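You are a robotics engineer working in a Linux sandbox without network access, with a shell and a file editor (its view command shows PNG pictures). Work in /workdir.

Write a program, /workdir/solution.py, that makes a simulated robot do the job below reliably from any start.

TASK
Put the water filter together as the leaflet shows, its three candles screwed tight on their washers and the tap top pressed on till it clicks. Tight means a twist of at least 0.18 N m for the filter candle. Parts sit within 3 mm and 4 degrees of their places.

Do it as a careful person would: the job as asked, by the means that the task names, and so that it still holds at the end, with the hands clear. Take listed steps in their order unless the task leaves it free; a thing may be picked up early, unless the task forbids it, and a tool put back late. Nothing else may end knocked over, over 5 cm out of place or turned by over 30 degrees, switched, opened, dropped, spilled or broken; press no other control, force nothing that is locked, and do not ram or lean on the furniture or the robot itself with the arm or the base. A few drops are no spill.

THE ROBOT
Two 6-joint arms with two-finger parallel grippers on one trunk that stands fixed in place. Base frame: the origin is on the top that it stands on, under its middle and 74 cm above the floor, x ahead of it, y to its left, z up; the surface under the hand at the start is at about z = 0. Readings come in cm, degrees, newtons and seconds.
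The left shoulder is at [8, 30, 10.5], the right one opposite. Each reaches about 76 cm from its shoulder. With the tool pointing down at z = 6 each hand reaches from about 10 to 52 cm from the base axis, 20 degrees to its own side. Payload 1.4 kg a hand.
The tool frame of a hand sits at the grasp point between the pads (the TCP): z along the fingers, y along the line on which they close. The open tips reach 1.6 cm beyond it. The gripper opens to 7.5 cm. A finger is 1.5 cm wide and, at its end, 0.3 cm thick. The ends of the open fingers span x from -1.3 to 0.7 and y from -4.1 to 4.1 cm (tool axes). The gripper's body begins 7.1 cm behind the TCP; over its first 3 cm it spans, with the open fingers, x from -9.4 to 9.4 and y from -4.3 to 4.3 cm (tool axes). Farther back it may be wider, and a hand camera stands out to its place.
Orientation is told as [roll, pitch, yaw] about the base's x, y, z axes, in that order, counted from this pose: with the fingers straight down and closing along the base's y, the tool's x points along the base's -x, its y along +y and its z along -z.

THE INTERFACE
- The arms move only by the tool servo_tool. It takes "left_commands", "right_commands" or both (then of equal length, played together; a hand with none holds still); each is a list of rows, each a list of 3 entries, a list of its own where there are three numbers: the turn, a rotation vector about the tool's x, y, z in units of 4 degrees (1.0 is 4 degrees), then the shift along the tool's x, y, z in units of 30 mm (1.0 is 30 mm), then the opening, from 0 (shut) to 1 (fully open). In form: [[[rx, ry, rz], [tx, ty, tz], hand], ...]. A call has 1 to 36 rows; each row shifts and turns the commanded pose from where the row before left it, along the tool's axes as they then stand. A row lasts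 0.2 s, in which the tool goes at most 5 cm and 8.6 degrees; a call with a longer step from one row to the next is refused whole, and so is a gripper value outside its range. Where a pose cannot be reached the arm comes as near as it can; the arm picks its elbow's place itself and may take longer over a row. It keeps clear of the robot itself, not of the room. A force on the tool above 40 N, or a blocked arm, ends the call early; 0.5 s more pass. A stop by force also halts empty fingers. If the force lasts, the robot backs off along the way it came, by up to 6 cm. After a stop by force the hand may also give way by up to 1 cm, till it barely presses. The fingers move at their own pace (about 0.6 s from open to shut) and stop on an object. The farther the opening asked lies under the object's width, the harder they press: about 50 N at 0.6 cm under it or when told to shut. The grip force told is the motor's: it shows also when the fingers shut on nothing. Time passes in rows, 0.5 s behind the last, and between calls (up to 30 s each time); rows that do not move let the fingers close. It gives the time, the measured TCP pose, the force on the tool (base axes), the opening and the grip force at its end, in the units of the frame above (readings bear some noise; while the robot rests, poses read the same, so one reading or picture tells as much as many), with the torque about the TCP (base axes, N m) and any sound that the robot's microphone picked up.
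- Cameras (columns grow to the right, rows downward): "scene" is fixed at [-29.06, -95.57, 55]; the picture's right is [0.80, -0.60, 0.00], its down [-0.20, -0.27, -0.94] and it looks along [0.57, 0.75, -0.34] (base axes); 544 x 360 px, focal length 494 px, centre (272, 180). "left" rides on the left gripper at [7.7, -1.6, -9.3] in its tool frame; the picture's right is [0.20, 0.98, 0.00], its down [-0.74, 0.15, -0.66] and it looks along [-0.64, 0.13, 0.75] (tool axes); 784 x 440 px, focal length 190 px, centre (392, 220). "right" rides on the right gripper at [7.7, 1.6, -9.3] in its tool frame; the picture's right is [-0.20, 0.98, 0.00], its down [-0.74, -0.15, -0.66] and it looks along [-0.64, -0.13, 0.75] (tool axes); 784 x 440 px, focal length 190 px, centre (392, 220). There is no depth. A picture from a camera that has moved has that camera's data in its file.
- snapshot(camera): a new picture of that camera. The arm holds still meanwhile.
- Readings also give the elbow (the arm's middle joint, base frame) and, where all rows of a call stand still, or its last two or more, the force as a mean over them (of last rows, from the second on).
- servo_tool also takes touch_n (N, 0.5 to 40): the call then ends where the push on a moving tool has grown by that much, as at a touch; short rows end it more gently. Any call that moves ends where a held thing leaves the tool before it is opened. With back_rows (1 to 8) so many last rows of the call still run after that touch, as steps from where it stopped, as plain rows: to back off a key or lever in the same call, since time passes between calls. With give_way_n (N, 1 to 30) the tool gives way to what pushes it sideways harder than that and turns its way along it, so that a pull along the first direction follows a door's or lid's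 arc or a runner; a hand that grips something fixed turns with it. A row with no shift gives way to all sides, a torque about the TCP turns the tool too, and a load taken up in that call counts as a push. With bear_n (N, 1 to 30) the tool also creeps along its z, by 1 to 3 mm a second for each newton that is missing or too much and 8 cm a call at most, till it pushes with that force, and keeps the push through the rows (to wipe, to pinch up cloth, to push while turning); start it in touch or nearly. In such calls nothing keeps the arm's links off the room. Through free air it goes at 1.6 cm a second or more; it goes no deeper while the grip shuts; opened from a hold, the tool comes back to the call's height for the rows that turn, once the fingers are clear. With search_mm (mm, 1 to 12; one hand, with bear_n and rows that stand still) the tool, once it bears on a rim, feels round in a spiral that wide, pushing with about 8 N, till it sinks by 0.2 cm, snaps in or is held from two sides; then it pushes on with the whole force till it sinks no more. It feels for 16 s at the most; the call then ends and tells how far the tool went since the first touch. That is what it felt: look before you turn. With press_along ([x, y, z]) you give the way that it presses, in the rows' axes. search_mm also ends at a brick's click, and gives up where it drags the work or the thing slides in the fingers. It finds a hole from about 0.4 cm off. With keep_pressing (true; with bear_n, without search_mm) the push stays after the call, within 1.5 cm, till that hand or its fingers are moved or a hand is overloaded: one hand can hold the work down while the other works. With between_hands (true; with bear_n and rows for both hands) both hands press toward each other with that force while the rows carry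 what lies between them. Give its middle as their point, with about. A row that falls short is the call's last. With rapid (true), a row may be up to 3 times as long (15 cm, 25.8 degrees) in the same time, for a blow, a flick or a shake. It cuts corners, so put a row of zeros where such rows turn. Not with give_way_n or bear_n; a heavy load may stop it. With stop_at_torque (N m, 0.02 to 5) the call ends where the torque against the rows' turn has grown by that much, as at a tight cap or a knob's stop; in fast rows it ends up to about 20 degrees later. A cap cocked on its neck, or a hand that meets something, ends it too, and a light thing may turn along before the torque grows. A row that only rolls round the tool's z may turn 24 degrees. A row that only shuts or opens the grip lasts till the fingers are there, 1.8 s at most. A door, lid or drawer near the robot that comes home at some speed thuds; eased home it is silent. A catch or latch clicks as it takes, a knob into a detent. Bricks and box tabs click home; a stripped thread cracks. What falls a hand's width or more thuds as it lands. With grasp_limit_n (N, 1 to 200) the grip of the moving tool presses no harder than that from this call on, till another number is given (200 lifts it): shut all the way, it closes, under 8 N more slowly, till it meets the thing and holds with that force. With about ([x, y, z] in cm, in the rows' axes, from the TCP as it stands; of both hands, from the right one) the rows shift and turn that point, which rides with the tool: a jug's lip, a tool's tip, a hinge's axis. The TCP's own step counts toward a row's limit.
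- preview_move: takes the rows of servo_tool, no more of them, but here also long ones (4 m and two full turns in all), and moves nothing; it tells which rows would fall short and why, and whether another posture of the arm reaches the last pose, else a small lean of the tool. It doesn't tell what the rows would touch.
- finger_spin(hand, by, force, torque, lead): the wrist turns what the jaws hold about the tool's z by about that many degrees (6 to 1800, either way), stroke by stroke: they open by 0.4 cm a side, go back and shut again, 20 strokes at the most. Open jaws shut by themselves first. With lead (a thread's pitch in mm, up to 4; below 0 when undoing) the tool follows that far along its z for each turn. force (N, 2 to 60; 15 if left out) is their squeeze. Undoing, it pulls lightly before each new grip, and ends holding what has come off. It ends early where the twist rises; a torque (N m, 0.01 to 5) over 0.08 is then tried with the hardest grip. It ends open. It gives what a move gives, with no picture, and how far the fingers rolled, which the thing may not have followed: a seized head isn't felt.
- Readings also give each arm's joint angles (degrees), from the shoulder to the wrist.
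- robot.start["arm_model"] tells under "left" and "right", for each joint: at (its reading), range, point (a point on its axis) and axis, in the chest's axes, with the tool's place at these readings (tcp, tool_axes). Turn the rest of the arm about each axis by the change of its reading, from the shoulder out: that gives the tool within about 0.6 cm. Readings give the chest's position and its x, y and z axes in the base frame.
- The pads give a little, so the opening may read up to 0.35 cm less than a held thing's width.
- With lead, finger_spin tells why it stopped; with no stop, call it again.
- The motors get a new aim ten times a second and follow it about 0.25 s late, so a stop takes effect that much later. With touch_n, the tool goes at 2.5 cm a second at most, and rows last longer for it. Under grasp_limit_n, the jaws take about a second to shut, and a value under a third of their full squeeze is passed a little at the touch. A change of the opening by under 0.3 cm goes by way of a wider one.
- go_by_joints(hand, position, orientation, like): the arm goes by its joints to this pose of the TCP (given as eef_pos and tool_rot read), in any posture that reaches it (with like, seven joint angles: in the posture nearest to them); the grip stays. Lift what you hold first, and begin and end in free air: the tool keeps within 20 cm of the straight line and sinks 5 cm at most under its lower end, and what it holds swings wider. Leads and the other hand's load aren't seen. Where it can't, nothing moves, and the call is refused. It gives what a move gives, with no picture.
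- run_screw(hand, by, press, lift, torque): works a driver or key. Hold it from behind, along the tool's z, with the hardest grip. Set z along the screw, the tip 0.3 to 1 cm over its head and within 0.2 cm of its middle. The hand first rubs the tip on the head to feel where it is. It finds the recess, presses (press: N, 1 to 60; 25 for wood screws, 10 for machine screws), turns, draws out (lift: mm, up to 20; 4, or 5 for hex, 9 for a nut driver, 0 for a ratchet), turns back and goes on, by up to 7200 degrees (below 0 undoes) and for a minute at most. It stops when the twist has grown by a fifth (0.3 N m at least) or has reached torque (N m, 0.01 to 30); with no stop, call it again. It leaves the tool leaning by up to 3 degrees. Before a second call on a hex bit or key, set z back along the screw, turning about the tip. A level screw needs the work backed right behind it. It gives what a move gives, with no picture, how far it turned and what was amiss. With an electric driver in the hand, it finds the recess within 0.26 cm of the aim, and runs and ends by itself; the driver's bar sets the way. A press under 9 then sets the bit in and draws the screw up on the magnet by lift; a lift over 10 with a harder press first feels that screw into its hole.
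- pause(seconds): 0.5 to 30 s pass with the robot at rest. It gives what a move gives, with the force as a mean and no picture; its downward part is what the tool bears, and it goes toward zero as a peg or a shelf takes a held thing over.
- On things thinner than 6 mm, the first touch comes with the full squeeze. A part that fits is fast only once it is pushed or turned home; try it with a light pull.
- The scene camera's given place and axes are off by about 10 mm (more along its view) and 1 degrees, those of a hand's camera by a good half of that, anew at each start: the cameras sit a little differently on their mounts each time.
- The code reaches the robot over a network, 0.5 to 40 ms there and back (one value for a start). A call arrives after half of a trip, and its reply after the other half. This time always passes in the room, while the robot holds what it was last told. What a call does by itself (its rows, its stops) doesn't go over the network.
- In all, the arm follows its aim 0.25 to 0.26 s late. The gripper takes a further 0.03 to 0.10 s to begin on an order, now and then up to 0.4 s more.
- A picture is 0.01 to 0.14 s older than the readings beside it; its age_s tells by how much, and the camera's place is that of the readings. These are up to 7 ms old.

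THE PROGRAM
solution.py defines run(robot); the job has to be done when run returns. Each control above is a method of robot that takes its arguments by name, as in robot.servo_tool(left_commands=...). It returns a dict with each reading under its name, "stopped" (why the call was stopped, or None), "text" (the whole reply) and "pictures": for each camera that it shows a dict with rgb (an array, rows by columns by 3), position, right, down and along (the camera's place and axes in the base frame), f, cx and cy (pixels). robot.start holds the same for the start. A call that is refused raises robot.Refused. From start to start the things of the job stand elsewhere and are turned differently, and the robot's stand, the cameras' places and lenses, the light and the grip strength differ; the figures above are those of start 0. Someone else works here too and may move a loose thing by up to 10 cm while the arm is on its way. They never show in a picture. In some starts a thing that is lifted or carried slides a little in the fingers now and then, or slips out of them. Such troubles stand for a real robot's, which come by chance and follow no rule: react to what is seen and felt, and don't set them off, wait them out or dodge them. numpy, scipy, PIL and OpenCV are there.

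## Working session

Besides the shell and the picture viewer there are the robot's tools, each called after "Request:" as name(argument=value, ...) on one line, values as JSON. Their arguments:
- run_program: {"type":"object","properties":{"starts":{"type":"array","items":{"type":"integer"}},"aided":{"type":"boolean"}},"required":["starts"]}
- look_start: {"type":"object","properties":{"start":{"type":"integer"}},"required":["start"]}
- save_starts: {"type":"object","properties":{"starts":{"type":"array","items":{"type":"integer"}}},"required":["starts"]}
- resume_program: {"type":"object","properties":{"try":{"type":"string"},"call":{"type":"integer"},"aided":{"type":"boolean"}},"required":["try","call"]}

Start 0 reads:
time_s: 0.0
left_eef_pos: [39.72, 29.7, 11.37]
left_tool_rot: [-0.2, 1.2, 0.0]
left_contact_force: [0.5, 0.4, 0.1]
left_torque: [0.03, -0.03, -0.01]
left_finger_gap: 7.49
left_grip_force: 0.0
left_joint angles: [0.3, 25.7, 0.0, 75.8, 79.8, 89.8, 0.4]
left_elbow: [19.56, 29.92, 34.1]
right_eef_pos: [39.85, -29.7, 12.01]
right_tool_rot: [0.2, 1.6, 0.0]
right_contact_force: [0.0, -0.6, 0.3]
right_torque: [-0.04, -0.01, 0.01]
right_finger_gap: 7.49
right_grip_force: 0.1
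right_joint angles: [0.4, 26.4, 0.0, 73.3, 81.9, 89.8, 0.4]
right_elbow: [19.72, -29.44, 34.11]
chest position: [-0.02, 0.01, 10.5]
chest axes: [[1.0, 0.0, 0.0], [0.0, 1.0, 0.0], [0.0, 0.0, 1.0]]
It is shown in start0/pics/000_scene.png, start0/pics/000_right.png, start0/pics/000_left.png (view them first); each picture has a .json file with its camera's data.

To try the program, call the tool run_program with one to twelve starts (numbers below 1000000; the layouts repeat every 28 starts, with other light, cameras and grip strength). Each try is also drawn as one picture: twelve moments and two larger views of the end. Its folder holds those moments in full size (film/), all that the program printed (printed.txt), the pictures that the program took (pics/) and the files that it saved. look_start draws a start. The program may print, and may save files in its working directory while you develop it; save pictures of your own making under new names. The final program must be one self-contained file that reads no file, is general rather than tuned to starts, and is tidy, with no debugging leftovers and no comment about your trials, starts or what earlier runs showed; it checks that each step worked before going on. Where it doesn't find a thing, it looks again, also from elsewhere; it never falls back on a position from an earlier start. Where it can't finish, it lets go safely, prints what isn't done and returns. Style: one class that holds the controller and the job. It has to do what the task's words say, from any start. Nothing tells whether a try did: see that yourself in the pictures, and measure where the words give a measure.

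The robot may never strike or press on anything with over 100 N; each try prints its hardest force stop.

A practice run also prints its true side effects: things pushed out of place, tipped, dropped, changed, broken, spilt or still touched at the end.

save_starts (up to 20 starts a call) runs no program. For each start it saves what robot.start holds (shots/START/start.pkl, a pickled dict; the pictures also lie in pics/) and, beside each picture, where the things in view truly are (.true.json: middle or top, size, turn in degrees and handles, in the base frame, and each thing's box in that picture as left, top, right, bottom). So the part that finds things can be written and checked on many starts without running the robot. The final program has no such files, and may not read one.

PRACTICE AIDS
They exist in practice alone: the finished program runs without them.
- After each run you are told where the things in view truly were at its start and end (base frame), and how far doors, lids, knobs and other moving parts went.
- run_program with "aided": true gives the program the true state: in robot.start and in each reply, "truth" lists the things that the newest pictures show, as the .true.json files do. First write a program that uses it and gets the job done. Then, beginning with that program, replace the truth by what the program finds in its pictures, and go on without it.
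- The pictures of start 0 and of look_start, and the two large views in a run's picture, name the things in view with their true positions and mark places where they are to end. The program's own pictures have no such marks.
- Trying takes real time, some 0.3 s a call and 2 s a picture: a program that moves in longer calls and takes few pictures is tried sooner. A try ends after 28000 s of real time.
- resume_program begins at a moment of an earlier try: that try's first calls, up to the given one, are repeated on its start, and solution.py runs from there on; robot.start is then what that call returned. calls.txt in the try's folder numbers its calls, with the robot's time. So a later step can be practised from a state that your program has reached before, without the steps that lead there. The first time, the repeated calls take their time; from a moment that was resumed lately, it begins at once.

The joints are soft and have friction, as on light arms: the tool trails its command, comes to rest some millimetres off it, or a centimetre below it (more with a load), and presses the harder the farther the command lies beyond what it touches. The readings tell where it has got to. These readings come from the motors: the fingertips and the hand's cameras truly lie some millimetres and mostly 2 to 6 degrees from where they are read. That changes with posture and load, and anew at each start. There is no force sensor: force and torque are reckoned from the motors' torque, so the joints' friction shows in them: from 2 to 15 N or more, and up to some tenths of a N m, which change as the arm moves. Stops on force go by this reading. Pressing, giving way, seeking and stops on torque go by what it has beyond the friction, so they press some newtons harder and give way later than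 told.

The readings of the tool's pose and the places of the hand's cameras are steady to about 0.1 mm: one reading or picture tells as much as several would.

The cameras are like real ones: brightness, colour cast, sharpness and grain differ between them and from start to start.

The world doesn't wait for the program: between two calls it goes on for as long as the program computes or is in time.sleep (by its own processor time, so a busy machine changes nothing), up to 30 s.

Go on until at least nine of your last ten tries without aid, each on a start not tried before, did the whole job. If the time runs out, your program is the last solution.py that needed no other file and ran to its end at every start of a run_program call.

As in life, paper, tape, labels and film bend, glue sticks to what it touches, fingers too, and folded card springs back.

```bash
cd /workdir; ls -laR . | head -50; cat start0/pics/*.json; nproc; free -g; python3 -V
```

```text
.:
total 16
drwxr-xr-x  4 agent agent 4096 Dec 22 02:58 .
drwxr-xr-x 22 root  root  4096 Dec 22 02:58 ..
drwxr-xr-x  2 agent agent 4096 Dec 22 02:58 pics
drwxr-xr-x  3 agent agent 4096 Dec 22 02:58 start0

./pics:
total 8
drwxr-xr-x 2 agent agent 4096 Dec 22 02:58 .
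drwxr-xr-x 4 agent agent 4096 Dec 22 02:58 ..

./start0:
total 12
drwxr-xr-x 3 agent agent 4096 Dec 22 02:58 .
drwxr-xr-x 4 agent agent 4096 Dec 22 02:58 ..
drwxr-xr-x 2 agent agent 4096 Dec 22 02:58 pics

./start0/pics:
total 1112
drwxr-xr-x 2 agent agent   4096 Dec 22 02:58 .
drwxr-xr-x 3 agent agent   4096 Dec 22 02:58 ..
-rw-r--r-- 1 agent agent    194 Jan  1  1970 000_left.json
-rw-r--r-- 1 agent agent 375946 Jan  1  1970 000_left.png
-rw-r--r-- 1 agent agent    196 Jan  1  1970 000_right.json
-rw-r--r-- 1 agent agent 461501 Jan  1  1970 000_right.png
-rw-r--r-- 1 agent agent    196 Jan  1  1970 000_scene.json
-rw-r--r-- 1 agent agent 276777 Jan  1  1970 000_scene.png
{"position": [32.22, 28.15, 20.9], "right": [-0.2035, 0.9791, 0.0017], "down": [0.7527, 0.1553, 0.6398], "along": [0.6261, 0.1315, -0.7686], "f": 189.5, "cx": 392.0, "cy": 220.0, "age_s": 0.081}{"position": [32.34, -28.1, 21.66], "right": [0.2033, 0.9791, -0.0025], "down": [0.7565, -0.1554, 0.6352], "along": [0.6215, -0.131, -0.7724], "f": 189.5, "cx": 392.0, "cy": 220.0, "age_s": 0.105}{"position": [-29.06, -95.57, 55.0], "right": [0.7996, -0.6005, 0.0], "down": [-0.2026, -0.2697, -0.9414], "along": [0.5653, 0.7528, -0.3373], "f": 494.5, "cx": 272.0, "cy": 180.0, "age_s": 0.098}2
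               total        used        free      shared  buff/cache   available
Mem:               3           0           3           0           0           3
Swap:              0           0           0
Python 3.13.15
```

View /workdir/start0/pics/000_scene.png

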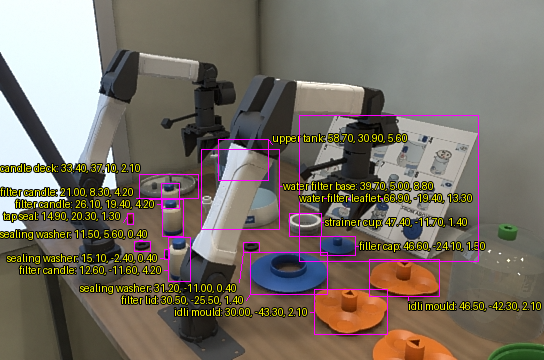

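View /workdir/start0/pics/000_right.png

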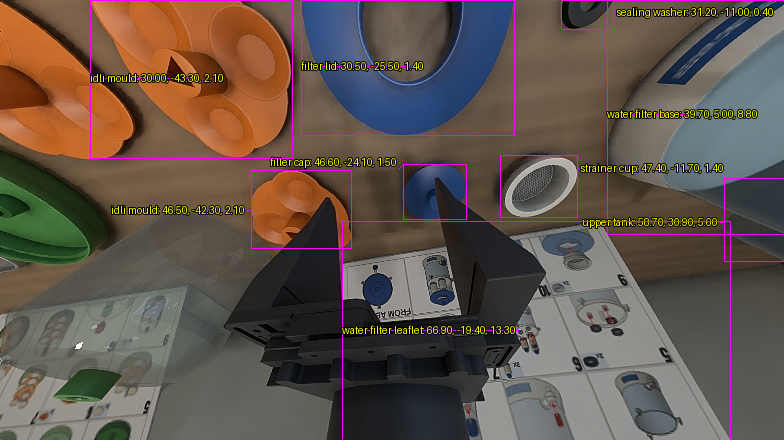

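View /workdir/start0/pics/000_left.png

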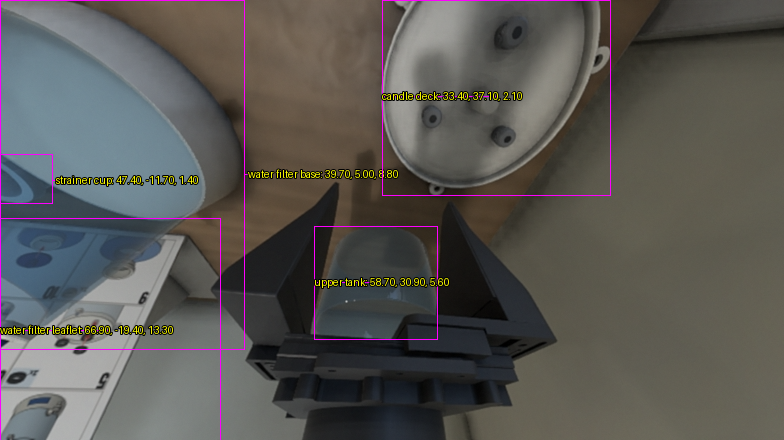

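Request:
save_starts(starts=[0,1,2,3,4,5,6,7,8,9,10,11,12,13])

```text
shots/0: start.pkl, pics/000_scene.true.json, pics/000_right.true.json, pics/000_left.true.json
shots/1: start.pkl, pics/000_scene.true.json, pics/000_right.true.json, pics/000_left.true.json
shots/2: start.pkl, pics/000_scene.true.json, pics/000_right.true.json, pics/000_left.true.json
shots/3: start.pkl, pics/000_scene.true.json, pics/000_right.true.json, pics/000_left.true.json
shots/4: start.pkl, pics/000_scene.true.json, pics/000_right.true.json, pics/000_left.true.json
shots/5: start.pkl, pics/000_scene.true.json, pics/000_right.true.json, pics/000_left.true.json
shots/6: start.pkl, pics/000_scene.true.json, pics/000_right.true.json, pics/000_left.true.json
shots/7: start.pkl, pics/000_scene.true.json, pics/000_right.true.json, pics/000_left.true.json
shots/8: start.pkl, pics/000_scene.true.json, pics/000_right.true.json, pics/000_left.true.json
shots/9: start.pkl, pics/000_scene.true.json, pics/000_right.true.json, pics/000_left.true.json
shots/10: start.pkl, pics/000_scene.true.json, pics/000_right.true.json, pics/000_left.true.json
shots/11: start.pkl, pics/000_scene.true.json, pics/000_right.true.json, pics/000_left.true.json
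shots/12: start.pkl, pics/000_scene.true.json, pics/000_right.true.json, pics/000_left.true.json
shots/13: start.pkl, pics/000_scene.true.json, pics/000_right.true.json, pics/000_left.true.json
```

Request:
look_start(start=1)

```text
time_s: 0.0
left_eef_pos: [16.0, 53.39, 14.69]
left_tool_rot: [0.5, 0.0, 0.4]
left_contact_force: [0.0, 0.2, -1.1]
left_torque: [0.01, -0.04, 0.01]
left_finger_gap: 7.49
left_grip_force: 0.1
left_joint angles: [-58.3, 0.3, 0.0, 99.3, 80.0, 90.2, -57.9]
left_elbow: [6.98, 31.74, 36.79]
right_eef_pos: [30.72, -29.72, 12.53]
right_tool_rot: [0.2, 1.1, -0.1]
right_contact_force: [-1.3, 0.1, 0.1]
right_torque: [0.03, -0.04, 0.0]
right_finger_gap: 7.49
right_grip_force: 0.0
right_joint angles: [0.4, 5.1, 0.0, 99.4, 76.5, 89.8, 0.5]
right_elbow: [10.36, -29.9, 36.82]
chest position: [0.0, -0.02, 10.52]
chest axes: [[1.0, 0.0, 0.0], [0.0, 1.0, 0.0], [0.0, 0.0, 1.0]]
pictures: runs/002_start1/pics/000_scene.png, runs/002_start1/pics/000_right.png, runs/002_start1/pics/000_left.png
```

```bash
cd /workdir; ls shots/0 shots/0/pics; cat shots/0/pics/000_scene.true.json; echo; python3 -c "
import pickle
d=pickle.load(open('shots/0/start.pkl','rb'))
for k,v in d.items():
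    if k!='pictures': print(k,':',v)
print({k:{kk:(vv if kk!='rgb' else vv.shape) for kk,vv in v.items()} for k,v in d['pictures'].items()})
"
```

```text
shots/0:
pics
start.pkl

shots/0/pics:
000_left.json
000_left.png
000_left.true.json
000_right.json
000_right.png
000_right.true.json
000_scene.json
000_scene.png
000_scene.true.json
{"time_s": 0.0, "things": [{"name": "water filter base", "centre": [39.7, 5.0, 8.8], "size": [18.1, 23.6, 17.5], "yaw": -90.0, "tilt": 0, "foot_top_z": [0.0, 17.5], "box": [201, 149, 279, 229]}, {"name": "tap seal", "centre": [14.9, 20.3, 1.3], "size": [1.3, 1.3, 2.5], "yaw": -97.0, "tilt": 0, "foot_top_z": [0.0, 2.5], "box": [127, 213, 133, 224]}, {"name": "candle deck", "centre": [33.4, 37.1, 2.1], "size": [17.8, 18.6, 4.2], "yaw": 26.0, "tilt": 0, "foot_top_z": [0.0, 4.2], "box": [139, 174, 198, 198]}, {"name": "sealing washer", "centre": [31.2, -11.0, 0.4], "size": [3.7, 3.5, 0.8], "yaw": 179.0, "tilt": 0, "foot_top_z": [0.0, 0.8], "box": [243, 242, 259, 252]}, {"name": "sealing washer", "centre": [11.5, 5.6, 0.4], "size": [3.7, 3.5, 0.8], "yaw": 3.0, "tilt": 0, "foot_top_z": [0.0, 0.8], "box": [134, 241, 150, 251]}, {"name": "sealing washer", "centre": [15.1, -2.4, 0.4], "size": [3.7, 3.5, 0.8], "yaw": -176.0, "tilt": 0, "foot_top_z": [0.0, 0.8], "box": [164, 249, 169, 259]}, {"name": "upper tank", "centre": [58.7, 30.9, 5.6], "size": [16.0, 16.0, 11.2], "yaw": -97.0, "tilt": 0, "foot_top_z": [0.0, 11.2], "box": [218, 139, 268, 180]}, {"name": "filter lid", "centre": [30.5, -25.5, 1.4], "size": [16.5, 16.5, 2.8], "yaw": -90.0, "tilt": 0, "foot_top_z": [0.0, 2.8], "box": [250, 252, 327, 294]}, {"name": "strainer cup", "centre": [47.4, -11.7, 1.4], "size": [8.1, 8.1, 2.8], "yaw": 20.0, "tilt": 0, "foot_top_z": [0.0, 2.8], "box": [289,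 213, 321, 236]}, {"name": "filler cap", "centre": [46.6, -24.1, 1.5], "size": [8.2, 8.2, 3.0], "yaw": -148.0, "tilt": 0, "foot_top_z": [0.0, 3.0], "box": [320, 236, 355, 255]}, {"name": "filter candle", "centre": [26.1, 19.4, 4.2], "size": [4.8, 4.8, 8.4], "yaw": -81.0, "tilt": 0, "foot_top_z": [0.0, 8.4], "box": [161, 183, 179, 208]}, {"name": "filter candle", "centre": [21.0, 8.3, 4.2], "size": [4.8, 4.8, 8.4], "yaw": -37.0, "tilt": 0, "foot_top_z": [0.0, 8.4], "box": [162, 199, 183, 236]}, {"name": "filter candle", "centre": [12.6, -11.6, 4.2], "size": [4.8, 4.8, 8.4], "yaw": 104.0, "tilt": 0, "foot_top_z": [0.0, 8.4], "box": [168, 237, 190, 281]}, {"name": "idli mould", "centre": [46.5, -42.3, 2.1], "size": [13.8, 13.5, 4.2], "yaw": -110.0, "tilt": 0, "foot_top_z": [0.0, 4.2], "box": [369, 259, 439, 296]}, {"name": "idli mould", "centre": [30.0, -43.3, 2.1], "size": [13.8, 13.5, 4.2], "yaw": -55.0, "tilt": 0, "foot_top_z": [0.0, 4.2], "box": [314, 289, 387, 334]}, {"name": "water filter leaflet", "centre": [66.9, -19.4, 13.3], "size": [42.0, 19.3, 26.5], "yaw": -89.0, "tilt": 0, "foot_top_z": [0.0, 26.5], "box": [299, 115, 478, 261]}]}
stopped : None
text : time_s: 0.0
left_eef_pos: [39.72, 29.7, 11.37]
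left_tool_rot: [-0.2, 1.2, 0.0]
left_contact_force: [0.5, 0.4, 0.1]
left_torque: [0.03, -0.03, -0.01]
left_finger_gap: 7.49
left_grip_force: 0.0
left_joint angles: [0.3, 25.7, 0.0, 75.8, 79.8, 89.8, 0.4]
left_elbow: [19.56, 29.92, 34.1]
right_eef_pos: [39.85, -29.7, 12.01]
right_tool_rot: [0.2, 1.6, 0.0]
right_contact_force: [0.0, -0.6, 0.3]
right_torque: [-0.04, -0.01, 0.01]
right_finger_gap: 7.49
right_grip_force: 0.1
right_joint angles: [0.4, 26.4, 0.0, 73.3, 81.9, 89.8, 0.4]
right_elbow: [19.72, -29.44, 34.11]
chest position: [-0.02, 0.01, 10.5]
chest axes: [[1.0, 0.0, 0.0], [0.0, 1.0, 0.0], [0.0, 0.0, 1.0]]
time_s : 0.0
left_eef_pos : [39.72, 29.7, 11.37]
left_tool_rot : [-0.2, 1.2, 0.0]
left_contact_force : [0.5, 0.4, 0.1]
left_torque : [0.03, -0.03, -0.01]
left_finger_gap : 7.49
left_grip_force : 0.0
left_joint angles : [0.3, 25.7, 0.0, 75.8, 79.8, 89.8, 0.4]
left_elbow : [19.56, 29.92, 34.1]
right_eef_pos : [39.85, -29.7, 12.01]
right_tool_rot : [0.2, 1.6, 0.0]
right_contact_force : [0.0, -0.6, 0.3]
right_torque : [-0.04, -0.01, 0.01]
right_finger_gap : 7.49
right_grip_force : 0.1
right_joint angles : [0.4, 26.4, 0.0, 73.3, 81.9, 89.8, 0.4]
right_elbow : [19.72, -29.44, 34.11]
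chest position : [-0.02, 0.01, 10.5]
chest axes : [[1.0, 0.0, 0.0], [0.0, 1.0, 0.0], [0.0, 0.0, 1.0]]
arm_model : {'left': {'at': [0.35, 25.67, 0.0, 75.82, 79.75, 89.81, 0.38], 'range': [[-148.0, 173.0], [-88.0, 118.0], [0.0, 0.0], [2.0, 175.0], [-88.0, 88.0], [2.0, 178.0], [-118.0, 118.0]], 'point': [[6.0, 30.0, -4.09], [8.0, 29.99, 0.0], [8.0, 29.99, 0.0], [19.44, 29.92, 23.8], [44.64, 29.76, 24.8], [48.43, 29.74, 17.31], [44.4, 29.75, 13.87]], 'axis': [[0.0, 0.0, -1.0], [0.0061, 1.0, 0.0], [0.0, 0.0, 0.0], [0.0061, 1.0, 0.0], [0.0061, 1.0, 0.0], [0.9997, -0.0061, -0.0217], [0.0217, 0.0031, 0.9998]], 'slides': [False, False, False, False, False, False, False], 'tcp': [39.72, 29.71, 0.87], 'tool_axes': [[-0.9998, -0.0006, 0.0217], [-0.0007, 1.0, -0.0031], [-0.0217, -0.0031, -0.9998]]}, 'right': {'at': [0.36, 26.41, 0.0, 73.31, 81.86, 89.82, 0.41], 'range': [[-148.0, 173.0], [-88.0, 118.0], [0.0, 0.0], [2.0, 175.0], [-88.0, 88.0], [2.0, 178.0], [-118.0, 118.0]], 'point': [[6.0, -30.0, -4.09], [8.0, -29.98, 0.0], [8.0, -29.98, 0.0], [19.74, -29.91, 23.65], [44.91, -29.75, 25.42], [48.65, -29.73, 17.91], [44.6, -29.75, 14.5]], 'axis': [[0.0, 0.0, 1.0], [-0.0063, 1.0, 0.0], [0.0, 0.0, 0.0], [-0.0063, 1.0, 0.0], [-0.0063, 1.0, 0.0], [-0.9996, -0.0063, 0.0278], [-0.0278, 0.003, -0.9996]], 'slides': [False, False, False, False, False, False, False], 'tcp': [39.84, -29.7, 1.52], 'tool_axes': [[-0.9996, 0.0009, 0.0278], [0.0009, 1.0, 0.003], [-0.0278, 0.003, -0.9996]]}}
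{'scene': {'position': array([-29.06, -95.57,  55.  ]), 'right': array([ 0.7996, -0.6005,  0.    ]), 'down': array([-0.2026, -0.2697, -0.9414]), 'along': array([ 0.5653,  0.7528, -0.3373]), 'f': 494.5, 'cx': 272.0, 'cy': 180.0, 'age_s': 0.098, 'rgb': (360, 544, 3)}, 'right': {'position': array([ 32.34, -28.1 ,  21.66]), 'right': array([ 0.2033,  0.9791, -0.0025]), 'down': array([ 0.7565, -0.1554,  0.6352]), 'along': array([ 0.6215, -0.131 , -0.7724]), 'f': 189.5, 'cx': 392.0, 'cy': 220.0, 'age_s': 0.105, 'rgb': (440, 784, 3)}, 'left': {'position': array([32.22, 28.15, 20.9 ]), 'right': array([-0.2035,  0.9791,  0.0017]), 'down': array([0.7527, 0.1553, 0.6398]), 'along': array([ 0.6261,  0.1315, -0.7686]), 'f': 189.5, 'cx': 392.0, 'cy': 220.0, 'age_s': 0.081, 'rgb': (440, 784, 3)}}
```

View /workdir/runs/002_start1/pics/000_scene.png

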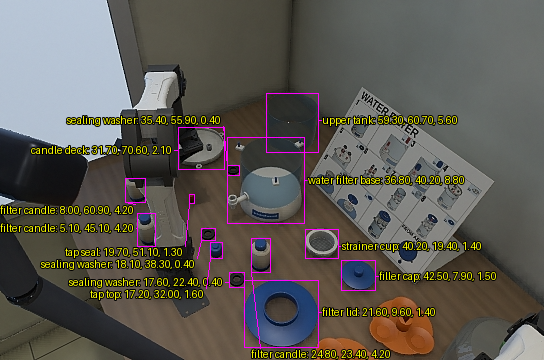

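Request:
save_starts(starts=[14,15,16,17,18,19,20,21,22,23,24,25,26,27])

```text
shots/14: start.pkl, pics/000_scene.true.json, pics/000_right.true.json, pics/000_left.true.json
shots/15: start.pkl, pics/000_scene.true.json, pics/000_right.true.json, pics/000_left.true.json
shots/16: start.pkl, pics/000_scene.true.json, pics/000_right.true.json, pics/000_left.true.json
shots/17: start.pkl, pics/000_scene.true.json, pics/000_right.true.json, pics/000_left.true.json
shots/18: start.pkl, pics/000_scene.true.json, pics/000_right.true.json, pics/000_left.true.json
shots/19: start.pkl, pics/000_scene.true.json, pics/000_right.true.json, pics/000_left.true.json
shots/20: start.pkl, pics/000_scene.true.json, pics/000_right.true.json, pics/000_left.true.json
shots/21: start.pkl, pics/000_scene.true.json, pics/000_right.true.json, pics/000_left.true.json
shots/22: start.pkl, pics/000_scene.true.json, pics/000_right.true.json, pics/000_left.true.json
shots/23: start.pkl, pics/000_scene.true.json, pics/000_right.true.json, pics/000_left.true.json
shots/24: start.pkl, pics/000_scene.true.json, pics/000_right.true.json, pics/000_left.true.json
shots/25: start.pkl, pics/000_scene.true.json, pics/000_right.true.json, pics/000_left.true.json
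shots/26: start.pkl, pics/000_scene.true.json, pics/000_right.true.json, pics/000_left.true.json
shots/27: start.pkl, pics/000_scene.true.json, pics/000_right.true.json, pics/000_left.true.json
```

```bash
cd /workdir; mkdir -p dev v; cat > dev/layouts.py <<'E'
import json,pickle,glob,numpy as np,cv2
for s in range(28):
    T={}
    for c in ['scene','left','right']:
        for t in json.load(open(f'shots/{s}/pics/000_{c}.true.json'))['things']:
            T[(t['name'],tuple(t['centre']))]=t
    d=pickle.load(open(f'shots/{s}/start.pkl','rb'))
    print(s,'L',d['left_eef_pos'],'R',d['right_eef_pos'],'cam',d['pictures']['scene']['position'],d['pictures']['scene']['f'],d['pictures']['left']['f'])
    print('    ',' | '.join(f"{k[0].replace('water filter ','').replace('sealing ','').replace('filter ','')} {k[1][0]:.0f},{k[1][1]:.0f}"+(f" y{t['yaw']:.0f}" if 'base' in k[0] or 'deck' in k[0] or 'tank' in k[0] or 'leaf' in k[0] or 'lid' in k[0] else '') for k,t in sorted(T.items())))
ims=[cv2.cvtColor(pickle.load(open(f'shots/{s}/start.pkl','rb'))['pictures']['scene']['rgb'],cv2.COLOR_RGB2BGR) for s in range(28)]
for i,im in enumerate(ims): cv2.putText(im,str(i),(5,25),0,1,(0,0,255),2)
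for j in range(0,28,12):
    g=ims[j:j+12]; g+= [np.zeros_like(g[0])]*(12-len(g))
    cv2.imwrite(f'v/scenes{j//12}.jpg',np.vstack([np.hstack(g[r*3:r*3+3]) for r in range(4)]))
E
python3 dev/layouts.py
```

```text
0 L [39.72, 29.7, 11.37] R [39.85, -29.7, 12.01] cam [-29.06 -95.57  55.  ] 494.5 189.5
     candle deck 33,37 y26 | filler cap 47,-24 | candle 13,-12 | candle 21,8 | candle 26,19 | lid 30,-26 y-90 | idli mould 30,-43 | idli mould 46,-42 | washer 12,6 | washer 15,-2 | washer 31,-11 | strainer cup 47,-12 | tap seal 15,20 | upper tank 59,31 y-97 | base 40,5 y-90 | leaflet 67,-19 y-89
1 L [16.0, 53.39, 14.69] R [30.72, -29.72, 12.53] cam [ -9.79 -31.76  93.22] 455.5 189.5
     candle deck 32,71 y-82 | filler cap 42,8 | candle 5,45 | candle 8,61 | candle 25,23 | lid 22,10 y-90 | idli mould 23,-24 | washer 18,22 | washer 18,38 | washer 35,56 | steamer dish 32,-41 | strainer cup 40,19 | tap seal 20,51 | tap top 17,32 | upper tank 59,61 y-94 | base 37,40 y-87
2 L [39.78, 29.69, 11.29] R [39.83, -29.74, 11.98] cam [-56.76 -74.14  47.53] 494.5 189.5
     candle deck 26,46 y52 | filler cap 49,-13 | candle 13,-10 | candle 13,11 | candle 34,28 | lid 32,-13 y-89 | idli mould 30,-33 | idli mould 46,-32 | washer 20,6 | washer 24,12 | steamer hood 51,-50 | strainer cup 49,-2 | tap seal 25,17 | tap top 41,-0 | upper tank 60,36 y-86 | base 41,14 y-90
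3 L [39.72, 29.72, 11.32] R [39.74, -29.68, 12.02] cam [-47.66 -77.16  56.74] 494.5 189.5
     candle deck 30,45 y-114 | filler cap 51,-17 | candle 12,15 | candle 19,25 | candle 31,27 | lid 18,-13 y90 | idli mould 30,-33 | idli mould 46,-32 | washer 20,17 | washer 31,-5 | steamer hood 51,-50 | strainer cup 49,-4 | tap seal 18,6 | tap top 13,1 | upper tank 61,35 y74 | base 39,12 y-88
4 L [15.94, 53.96, 11.71] R [39.86, -29.69, 12.1] cam [ -1.48  37.53 140.98] 494.5 189.5
     candle deck 37,56 y-91 | filler cap 47,-7 | candle 13,48 | candle 16,6 | candle 38,42 | lid 31,-5 y-89 | idli mould 46,-22 | washer 21,18 | washer 25,10 | washer 28,39 | steamer hood 51,-40 | strainer cup 48,7 | tap seal 30,10 | tap top 14,23 | upper tank 64,43 y68 | base 40,25 y-90
5 L [39.73, 29.69, 11.33] R [39.81, -29.69, 11.98] cam [ -68.87 -114.15   81.26] 494.5 189.5
     candle deck 32,36 y-88 | filler cap 46,-24 | candle 16,-4 | candle 17,25 | candle 36,20 | lid 30,-26 y-90 | idli mould 30,-43 | idli mould 46,-42 | washer 14,14 | washer 19,4 | strainer cup 43,-11 | tap seal 34,-11 | tap top 10,-0 | upper tank 55,27 y-44 | base 38,5 y-89 | leaflet 67,-14 y-91
6 L [39.78, 29.74, 10.96] R [39.84, -29.68, 11.86] cam [ -98.47 -146.56   91.88] 494.5 189.5
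     candle deck 26,35 y169 | filler cap 47,-26 | candle 17,9 | candle 18,17 | candle 30,19 | lid 30,-26 y-90 | idli mould 28,-59 | idli mould 30,-43 | idli mould 46,-42 | washer 24,3 | washer 33,-12 | steamer hood 51,-60 | strainer cup 49,-10 | upper tank 52,28 y43 | base 40,5 y-90 | leaflet 66,-13 y-90
7 L [39.75, 29.66, 11.37] R [39.81, -29.68, 12.04] cam [-26.77 -98.    47.71] 494.5 189.5
     candle deck 32,36 y-96 | filler cap 48,-25 | candle 10,1 | candle 18,6 | candle 25,21 | lid 30,-26 y-90 | idli mould 30,-43 | idli mould 46,-42 | washer 30,-12 | washer 35,20 | strainer cup 41,-10 | tap seal 54,-6 | tap top 55,11 | upper tank 53,25 y-5 | base 40,5 y-90 | leaflet 67,-15 y-90
8 L [39.66, 29.72, 10.91] R [39.84, -29.67, 11.85] cam [ -48.28 -143.86   50.64] 494.5 189.5
     candle deck 33,34 y-90 | filler cap 48,-27 | candle 16,23 | candle 18,-0 | candle 23,17 | lid 30,-26 y-90 | idli mould 30,-43 | idli mould 46,-42 | washer 8,-10 | washer 9,7 | steamer hood 51,-60 | strainer cup 50,-13 | tap top 8,-4 | upper tank 56,29 y-71 | base 40,3 y-90 | leaflet 67,-15 y-90
9 L [39.74, 29.69, 10.25] R [39.81, -29.69, 12.05] cam [-28.28 -94.56  57.12] 494.5 189.5
     candle deck 26,35 y-165 | filler cap 47,-25 | candle 16,16 | candle 24,18 | candle 42,22 | lid 22,-24 y-94 | idli mould 30,-43 | idli mould 46,-42 | washer 20,1 | washer 36,-15 | steamer hood 51,-60 | strainer cup 50,-15 | tap top 13,0 | upper tank 56,30 y-162 | base 41,3 y-94 | leaflet 67,-15 y-90
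10 L [39.81, 29.65, 11.22] R [39.76, -29.69, 12.14] cam [-21.04 -49.6  120.23] 472.9 189.5
     candle deck 34,30 y-94 | filler cap 48,-31 | candle 21,6 | candle 25,14 | candle 45,16 | lid 31,-30 y-90 | idli mould 30,-48 | idli mould 46,-47 | washer 11,4 | washer 15,-16 | washer 23,-8 | strainer cup 47,-18 | tap seal 54,-3 | tap top 38,-18 | upper tank 65,14 y-9 | base 40,0 y-90
11 L [39.77, 29.7, 11.52] R [39.63, -29.68, 12.23] cam [ 12.88   4.52 109.94] 438.5 189.5
     candle deck 24,29 y168 | filler cap 49,-30 | candle 22,1 | candle 28,-16 | candle 39,19 | lid 32,-29 y-96 | idli mould 30,-48 | idli mould 46,-47 | washer 16,-26 | washer 20,-15 | washer 42,-16 | strainer cup 51,-18 | tap seal 54,-6 | tap top 19,-7 | upper tank 54,24 y-179 | base 40,0 y-90
12 L [39.81, 29.71, 11.72] R [39.76, -29.68, 12.11] cam [ -52.98 -191.42   59.81] 494.5 189.5
     candle deck 33,33 y-86 | filler cap 48,-24 | candle 16,18 | candle 23,-8 | lid 30,-26 y-90 | idli mould 28,-59 | idli mould 30,-43 | idli mould 46,-42 | washer 41,-12 | steamer hood 51,-60 | strainer cup 50,-11 | tap top 16,-23 | upper tank 55,29 y166 | base 42,5 y-94 | leaflet 67,-15 y-90
13 L [39.87, 29.79, 11.42] R [39.78, -29.74, 12.06] cam [ -7.22 -35.71  88.66] 361.8 189.5
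     candle deck 26,46 y-129 | filler cap 44,-16 | candle 12,13 | candle 17,23 | candle 30,29 | lid 16,-12 y97 | idli mould 30,-33 | idli mould 46,-32 | washer 24,7 | washer 32,-10 | washer 35,2 | strainer cup 50,-1 | tap seal 30,2 | tap top 16,3 | upper tank 57,40 y168 | base 40,15 y-90
14 L [39.8, 29.65, 11.65] R [39.85, -29.68, 12.31] cam [  7.56 -12.33 100.32] 348.9 189.5
     candle deck 35,37 y6 | filler cap 51,-22 | candle 8,16 | candle 16,33 | candle 23,21 | lid 20,-17 y11 | idli mould 30,-38 | idli mould 46,-37 | washer 19,13 | washer 21,3 | washer 35,-9 | steamer hood 51,-55 | strainer cup 48,-10 | tap top 36,-17 | upper tank 64,27 y-21 | base 41,6 y-90
15 L [39.69, 29.75, 11.43] R [39.72, -29.73, 12.11] cam [ 14.12 -11.06 101.85] 378.0 189.5
     candle deck 34,34 y-89 | filler cap 49,-24 | candle 17,8 | candle 19,33 | candle 31,19 | lid 30,-26 y-90 | idli mould 30,-43 | idli mould 46,-42 | washer 13,-10 | washer 28,-9 | washer 37,-10 | strainer cup 49,-13 | tap top 21,-6 | upper tank 62,24 y-88 | base 40,5 y-90 | leaflet 67,-15 y-90
16 L [18.83, 62.66, 11.89] R [39.62, -29.71, 12.33] cam [  4.69  46.35 110.22] 427.0 189.5
     candle deck 34,64 y-89 | filler cap 47,4 | candle 13,49 | candle 14,58 | candle 22,48 | lid 30,4 y-90 | idli mould 28,-29 | washer 16,35 | washer 19,25 | washer 19,18 | steamer hood 51,-30 | strainer cup 48,18 | tap seal 56,46 | tap top 35,20 | upper tank 58,59 y75 | base 40,35 y-90
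17 L [40.06, 29.86, 12.96] R [39.8, -29.72, 12.41] cam [ -2.22   6.55 146.49] 494.5 189.5
     candle deck 34,64 y-97 | filler cap 50,4 | candle 13,50 | candle 16,40 | candle 33,48 | lid 20,6 y90 | idli mould 28,-29 | washer 15,25 | washer 33,13 | washer 33,20 | steamer dish 38,-46 | steamer hood 52,-30 | strainer cup 45,17 | tap top 40,4 | upper tank 64,53 y162 | base 38,35 y-90
18 L [29.0, 37.48, 13.13] R [39.78, -29.68, 12.33] cam [  8.53   5.1  107.23] 314.1 189.5
     candle deck 27,46 y-96 | filler cap 43,-14 | candle 12,19 | candle 18,31 | candle 20,22 | lid 27,-12 y-88 | idli mould 25,-33 | idli mould 42,-32 | washer 5,7 | washer 12,-0 | washer 20,0 | steamer hood 46,-50 | strainer cup 42,3 | tap top 20,13 | upper tank 52,44 y-91 | base 38,19 y-88
19 L [30.12, 24.26, 12.01] R [39.76, -29.7, 12.03] cam [ 11.54  21.79 110.14] 491.6 189.5
     candle deck 33,54 y-90 | filler cap 50,-4 | candle 16,18 | candle 18,46 | candle 27,24 | lid 31,-1 y-90 | idli mould 46,-22 | washer 14,6 | washer 24,14 | washer 36,39 | steamer hood 51,-40 | strainer cup 49,8 | tap seal 19,28 | tap top 33,11 | upper tank 56,48 y-64 | base 43,25 y-91
20 L [39.54, 29.69, 11.62] R [39.7, -29.73, 12.22] cam [  9.5    5.63 110.08] 293.4 189.5
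     candle deck 28,35 y-1 | filler cap 48,-24 | candle 14,22 | candle 16,-3 | candle 34,19 | lid 24,-24 y-88 | idli mould 30,-43 | idli mould 46,-42 | washer 14,10 | washer 23,-0 | washer 24,-11 | strainer cup 50,-12 | tap top 45,19 | upper tank 56,36 y-169 | base 40,5 y-90 | leaflet 67,-15 y-90
21 L [39.45, 29.71, 11.34] R [39.8, -29.69, 11.95] cam [-14.94  30.93 135.72] 494.5 189.5
     candle deck 29,38 y-85 | filler cap 44,-20 | candle 1,12 | candle 14,41 | candle 14,17 | lid 26,-20 y-90 | idli mould 25,-38 | idli mould 42,-37 | washer 10,6 | washer 11,-3 | washer 13,-10 | steamer hood 46,-55 | strainer cup 41,-6 | tap top 17,-2 | upper tank 51,36 y-15 | base 32,10 y-91
22 L [30.79, 29.69, 11.55] R [39.75, -29.69, 12.02] cam [ -0.49  -4.21 102.24] 352.2 189.5
     candle deck 28,40 y-179 | filler cap 41,-20 | candle 15,24 | candle 16,10 | candle 57,19 | lid 26,-20 y-90 | idli mould 25,-38 | idli mould 42,-37 | washer 7,6 | washer 17,2 | washer 19,-7 | steamer hood 46,-55 | strainer cup 42,-8 | tap top 10,-13 | upper tank 49,35 y104 | base 36,12 y-91
23 L [39.68, 29.8, 11.36] R [39.77, -29.67, 12.12] cam [ -4.02  32.44 137.55] 494.5 189.5
     candle deck 33,44 y-90 | filler cap 50,-14 | candle 15,41 | candle 32,30 | candle 61,23 | lid 32,-15 y-90 | idli mould 30,-33 | idli mould 46,-32 | washer 17,4 | washer 20,19 | washer 30,-2 | strainer cup 50,-3 | tap seal 55,6 | tap top 12,-13 | upper tank 54,38 y-97 | base 40,15 y-90
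24 L [39.85, 29.76, 11.07] R [39.57, -29.7, 12.29] cam [ -20.9  -101.96   62.83] 494.5 189.5
     candle deck 32,35 y94 | filler cap 44,-24 | candle 14,8 | candle 15,16 | candle 18,-19 | lid 30,-26 y-90 | idli mould 30,-43 | idli mould 46,-42 | washer 17,-3 | washer 33,21 | strainer cup 45,-13 | tap seal 53,-22 | tap top 56,12 | upper tank 54,30 y27 | base 36,4 y-96 | leaflet 67,-14 y-89
25 L [39.86, 29.7, 11.74] R [39.86, -29.72, 12.41] cam [ -2.3   22.32 107.75] 417.2 189.5
     candle deck 24,37 y-168 | filler cap 49,-24 | candle 16,21 | candle 23,6 | candle 34,21 | lid 30,-26 y-90 | idli mould 30,-43 | idli mould 46,-42 | washer 6,-11 | washer 17,-12 | washer 25,-3 | strainer cup 36,-11 | tap seal 59,10 | tap top 23,-10 | upper tank 60,31 y-128 | base 42,6 y-94
26 L [39.68, 29.88, 10.77] R [39.68, -29.69, 12.2] cam [-24.45 -94.42  50.52] 494.5 189.5
     candle deck 31,45 y-92 | filler cap 48,-14 | candle 7,7 | candle 17,28 | candle 37,30 | lid 32,-15 y-93 | idli mould 30,-33 | idli mould 46,-32 | washer 18,10 | washer 18,19 | washer 20,1 | strainer cup 47,-2 | tap seal 25,30 | tap top 13,-7 | upper tank 55,43 y146 | base 40,15 y-88
27 L [39.49, 29.7, 10.44] R [39.77, -29.72, 11.95] cam [-34.64 -57.98  43.82] 424.1 189.5
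     candle deck 31,34 y-83 | filler cap 46,-23 | candle 19,-11 | candle 23,4 | candle 35,19 | lid 30,-26 y-90 | idli mould 30,-43 | idli mould 46,-42 | washer 13,19 | washer 21,16 | washer 30,-8 | strainer cup 42,-11 | tap seal 55,-28 | tap top 20,-4 | upper tank 56,30 y150 | base 40,5 y-90
```

View /workdir/v/scenes0.jpg

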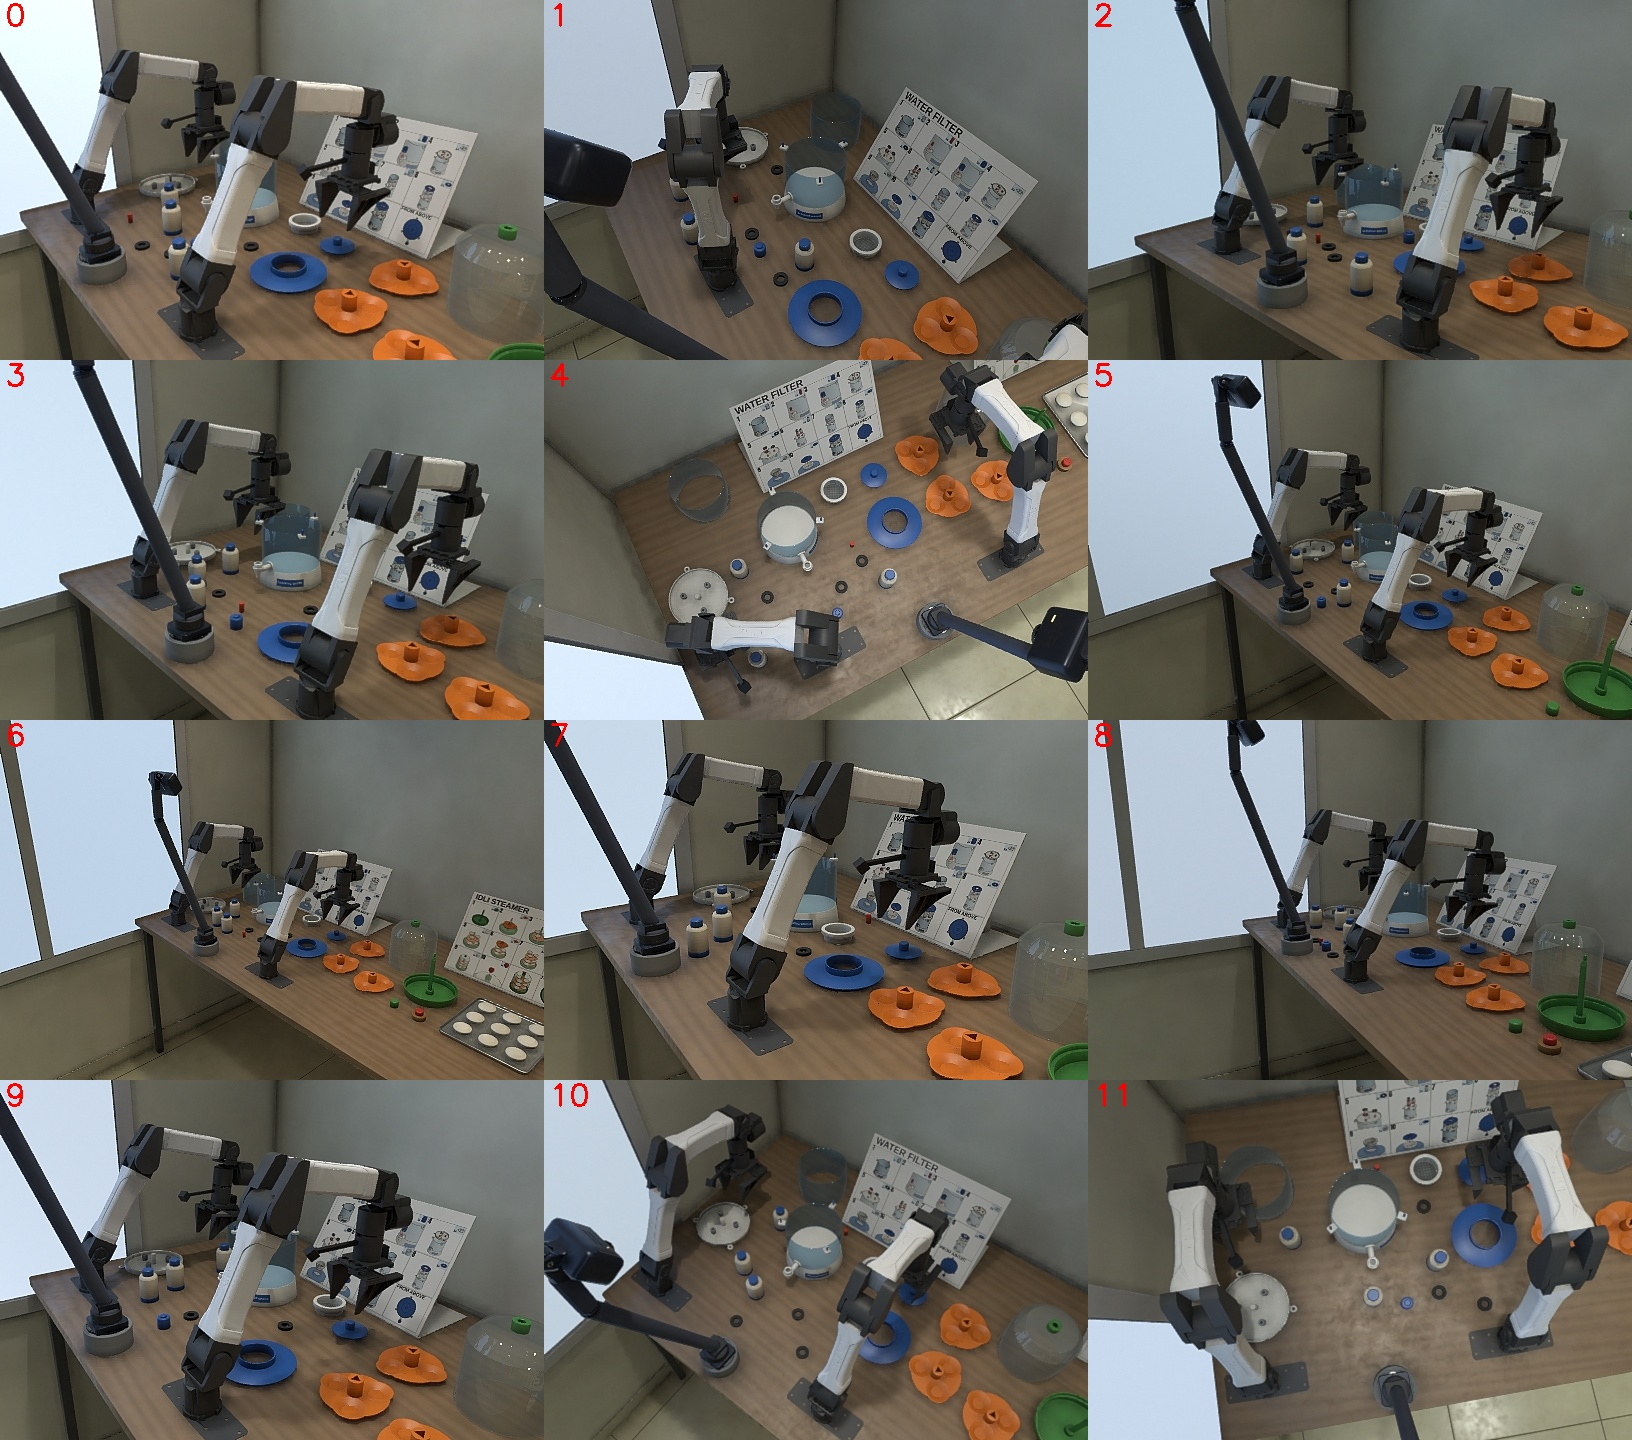

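View /workdir/v/scenes1.jpg

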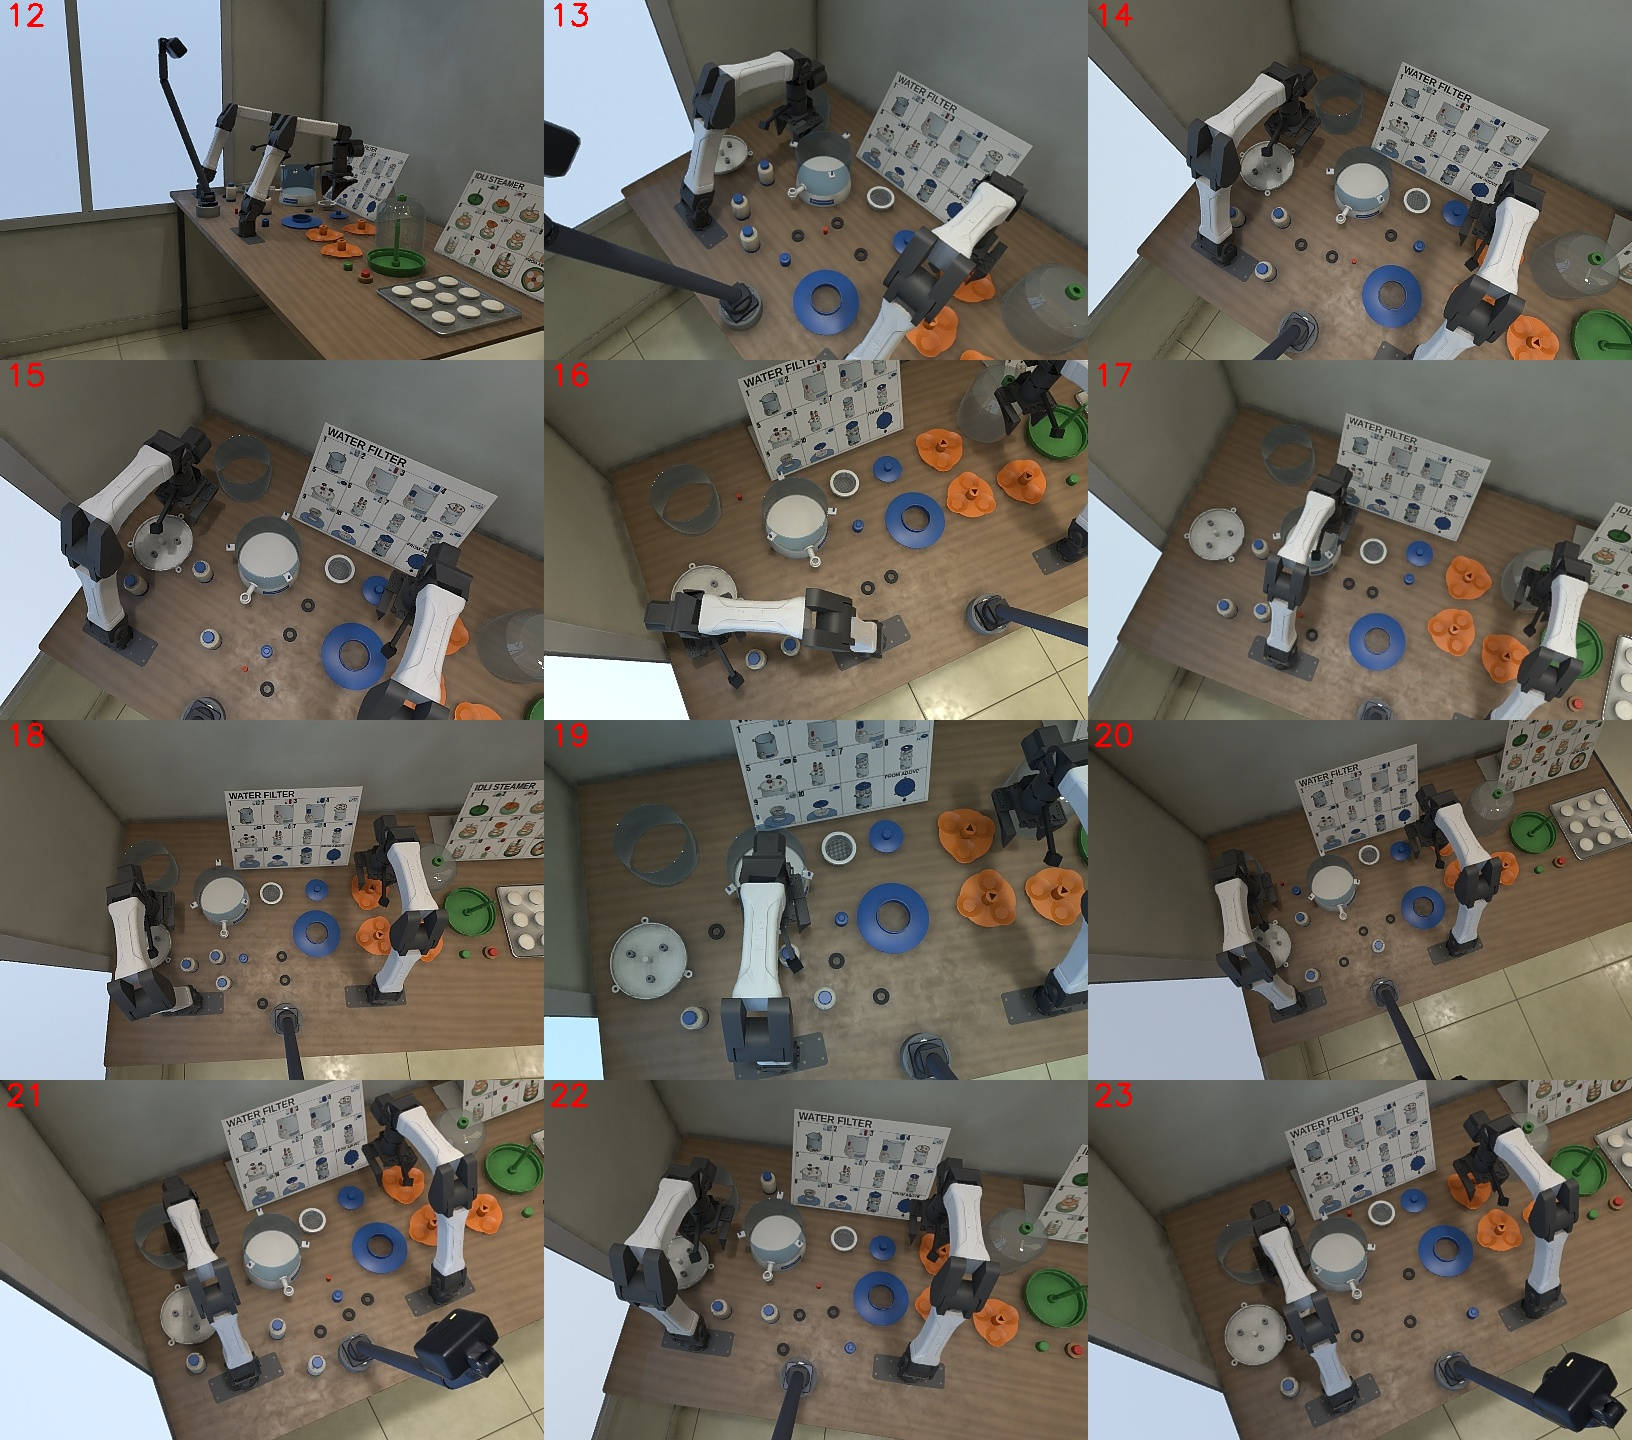

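```bash
cd /workdir; cat > solution.py <<'E'
import numpy as np, pickle
from scipy.spatial.transform import Rotation as Rot
R0=np.diag([-1.,1,-1])
def rmat(rpy): return Rot.from_euler('xyz',rpy,degrees=True).as_matrix()@R0
def run(robot):
    s=robot.start
    print(s.get('truth'))
    def goto(h,p,rpy,cur):
        try:
            r=robot.go_by_joints(hand=h,position=list(p),orientation=list(rpy))
            print(r['text'])
        except robot.Refused as e:
            print('refused',e); return cur
        return r
    r=goto('right',[35,-25,30],[0,0,0],s)
    for p,o in [([55,-19,22],[0,-50,0]),([58,-19,19],[0,-50,0]),([56,-30,12],[0,-50,0]),([56,-10,20],[0,-50,0])]:
        r=goto('right',p,o,r)
        q=robot.snapshot(camera='right')
        print(q['text'], q.keys())
E
```

```text
(no output)
```

```bash
cd /workdir; python3 - <<'E'
s=open('solution.py').read()
s=s.replace("[([55,-19,22],[0,-50,0]),([58,-19,19],[0,-50,0]),([56,-30,12],[0,-50,0]),([56,-10,20],[0,-50,0])]","[([55,-19,24],[0,-50,0]),([62,-10,23],[0,-55,0]),([62,-20,23],[0,-55,0]),([62,-32,23],[0,-55,0]),([58,-32,15],[0,-55,0]),([58,-21,15],[0,-55,0]),([58,-13,15],[0,-55,10])]")
open('solution.py','w').write(s)
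E
```

```text
(no output)
```

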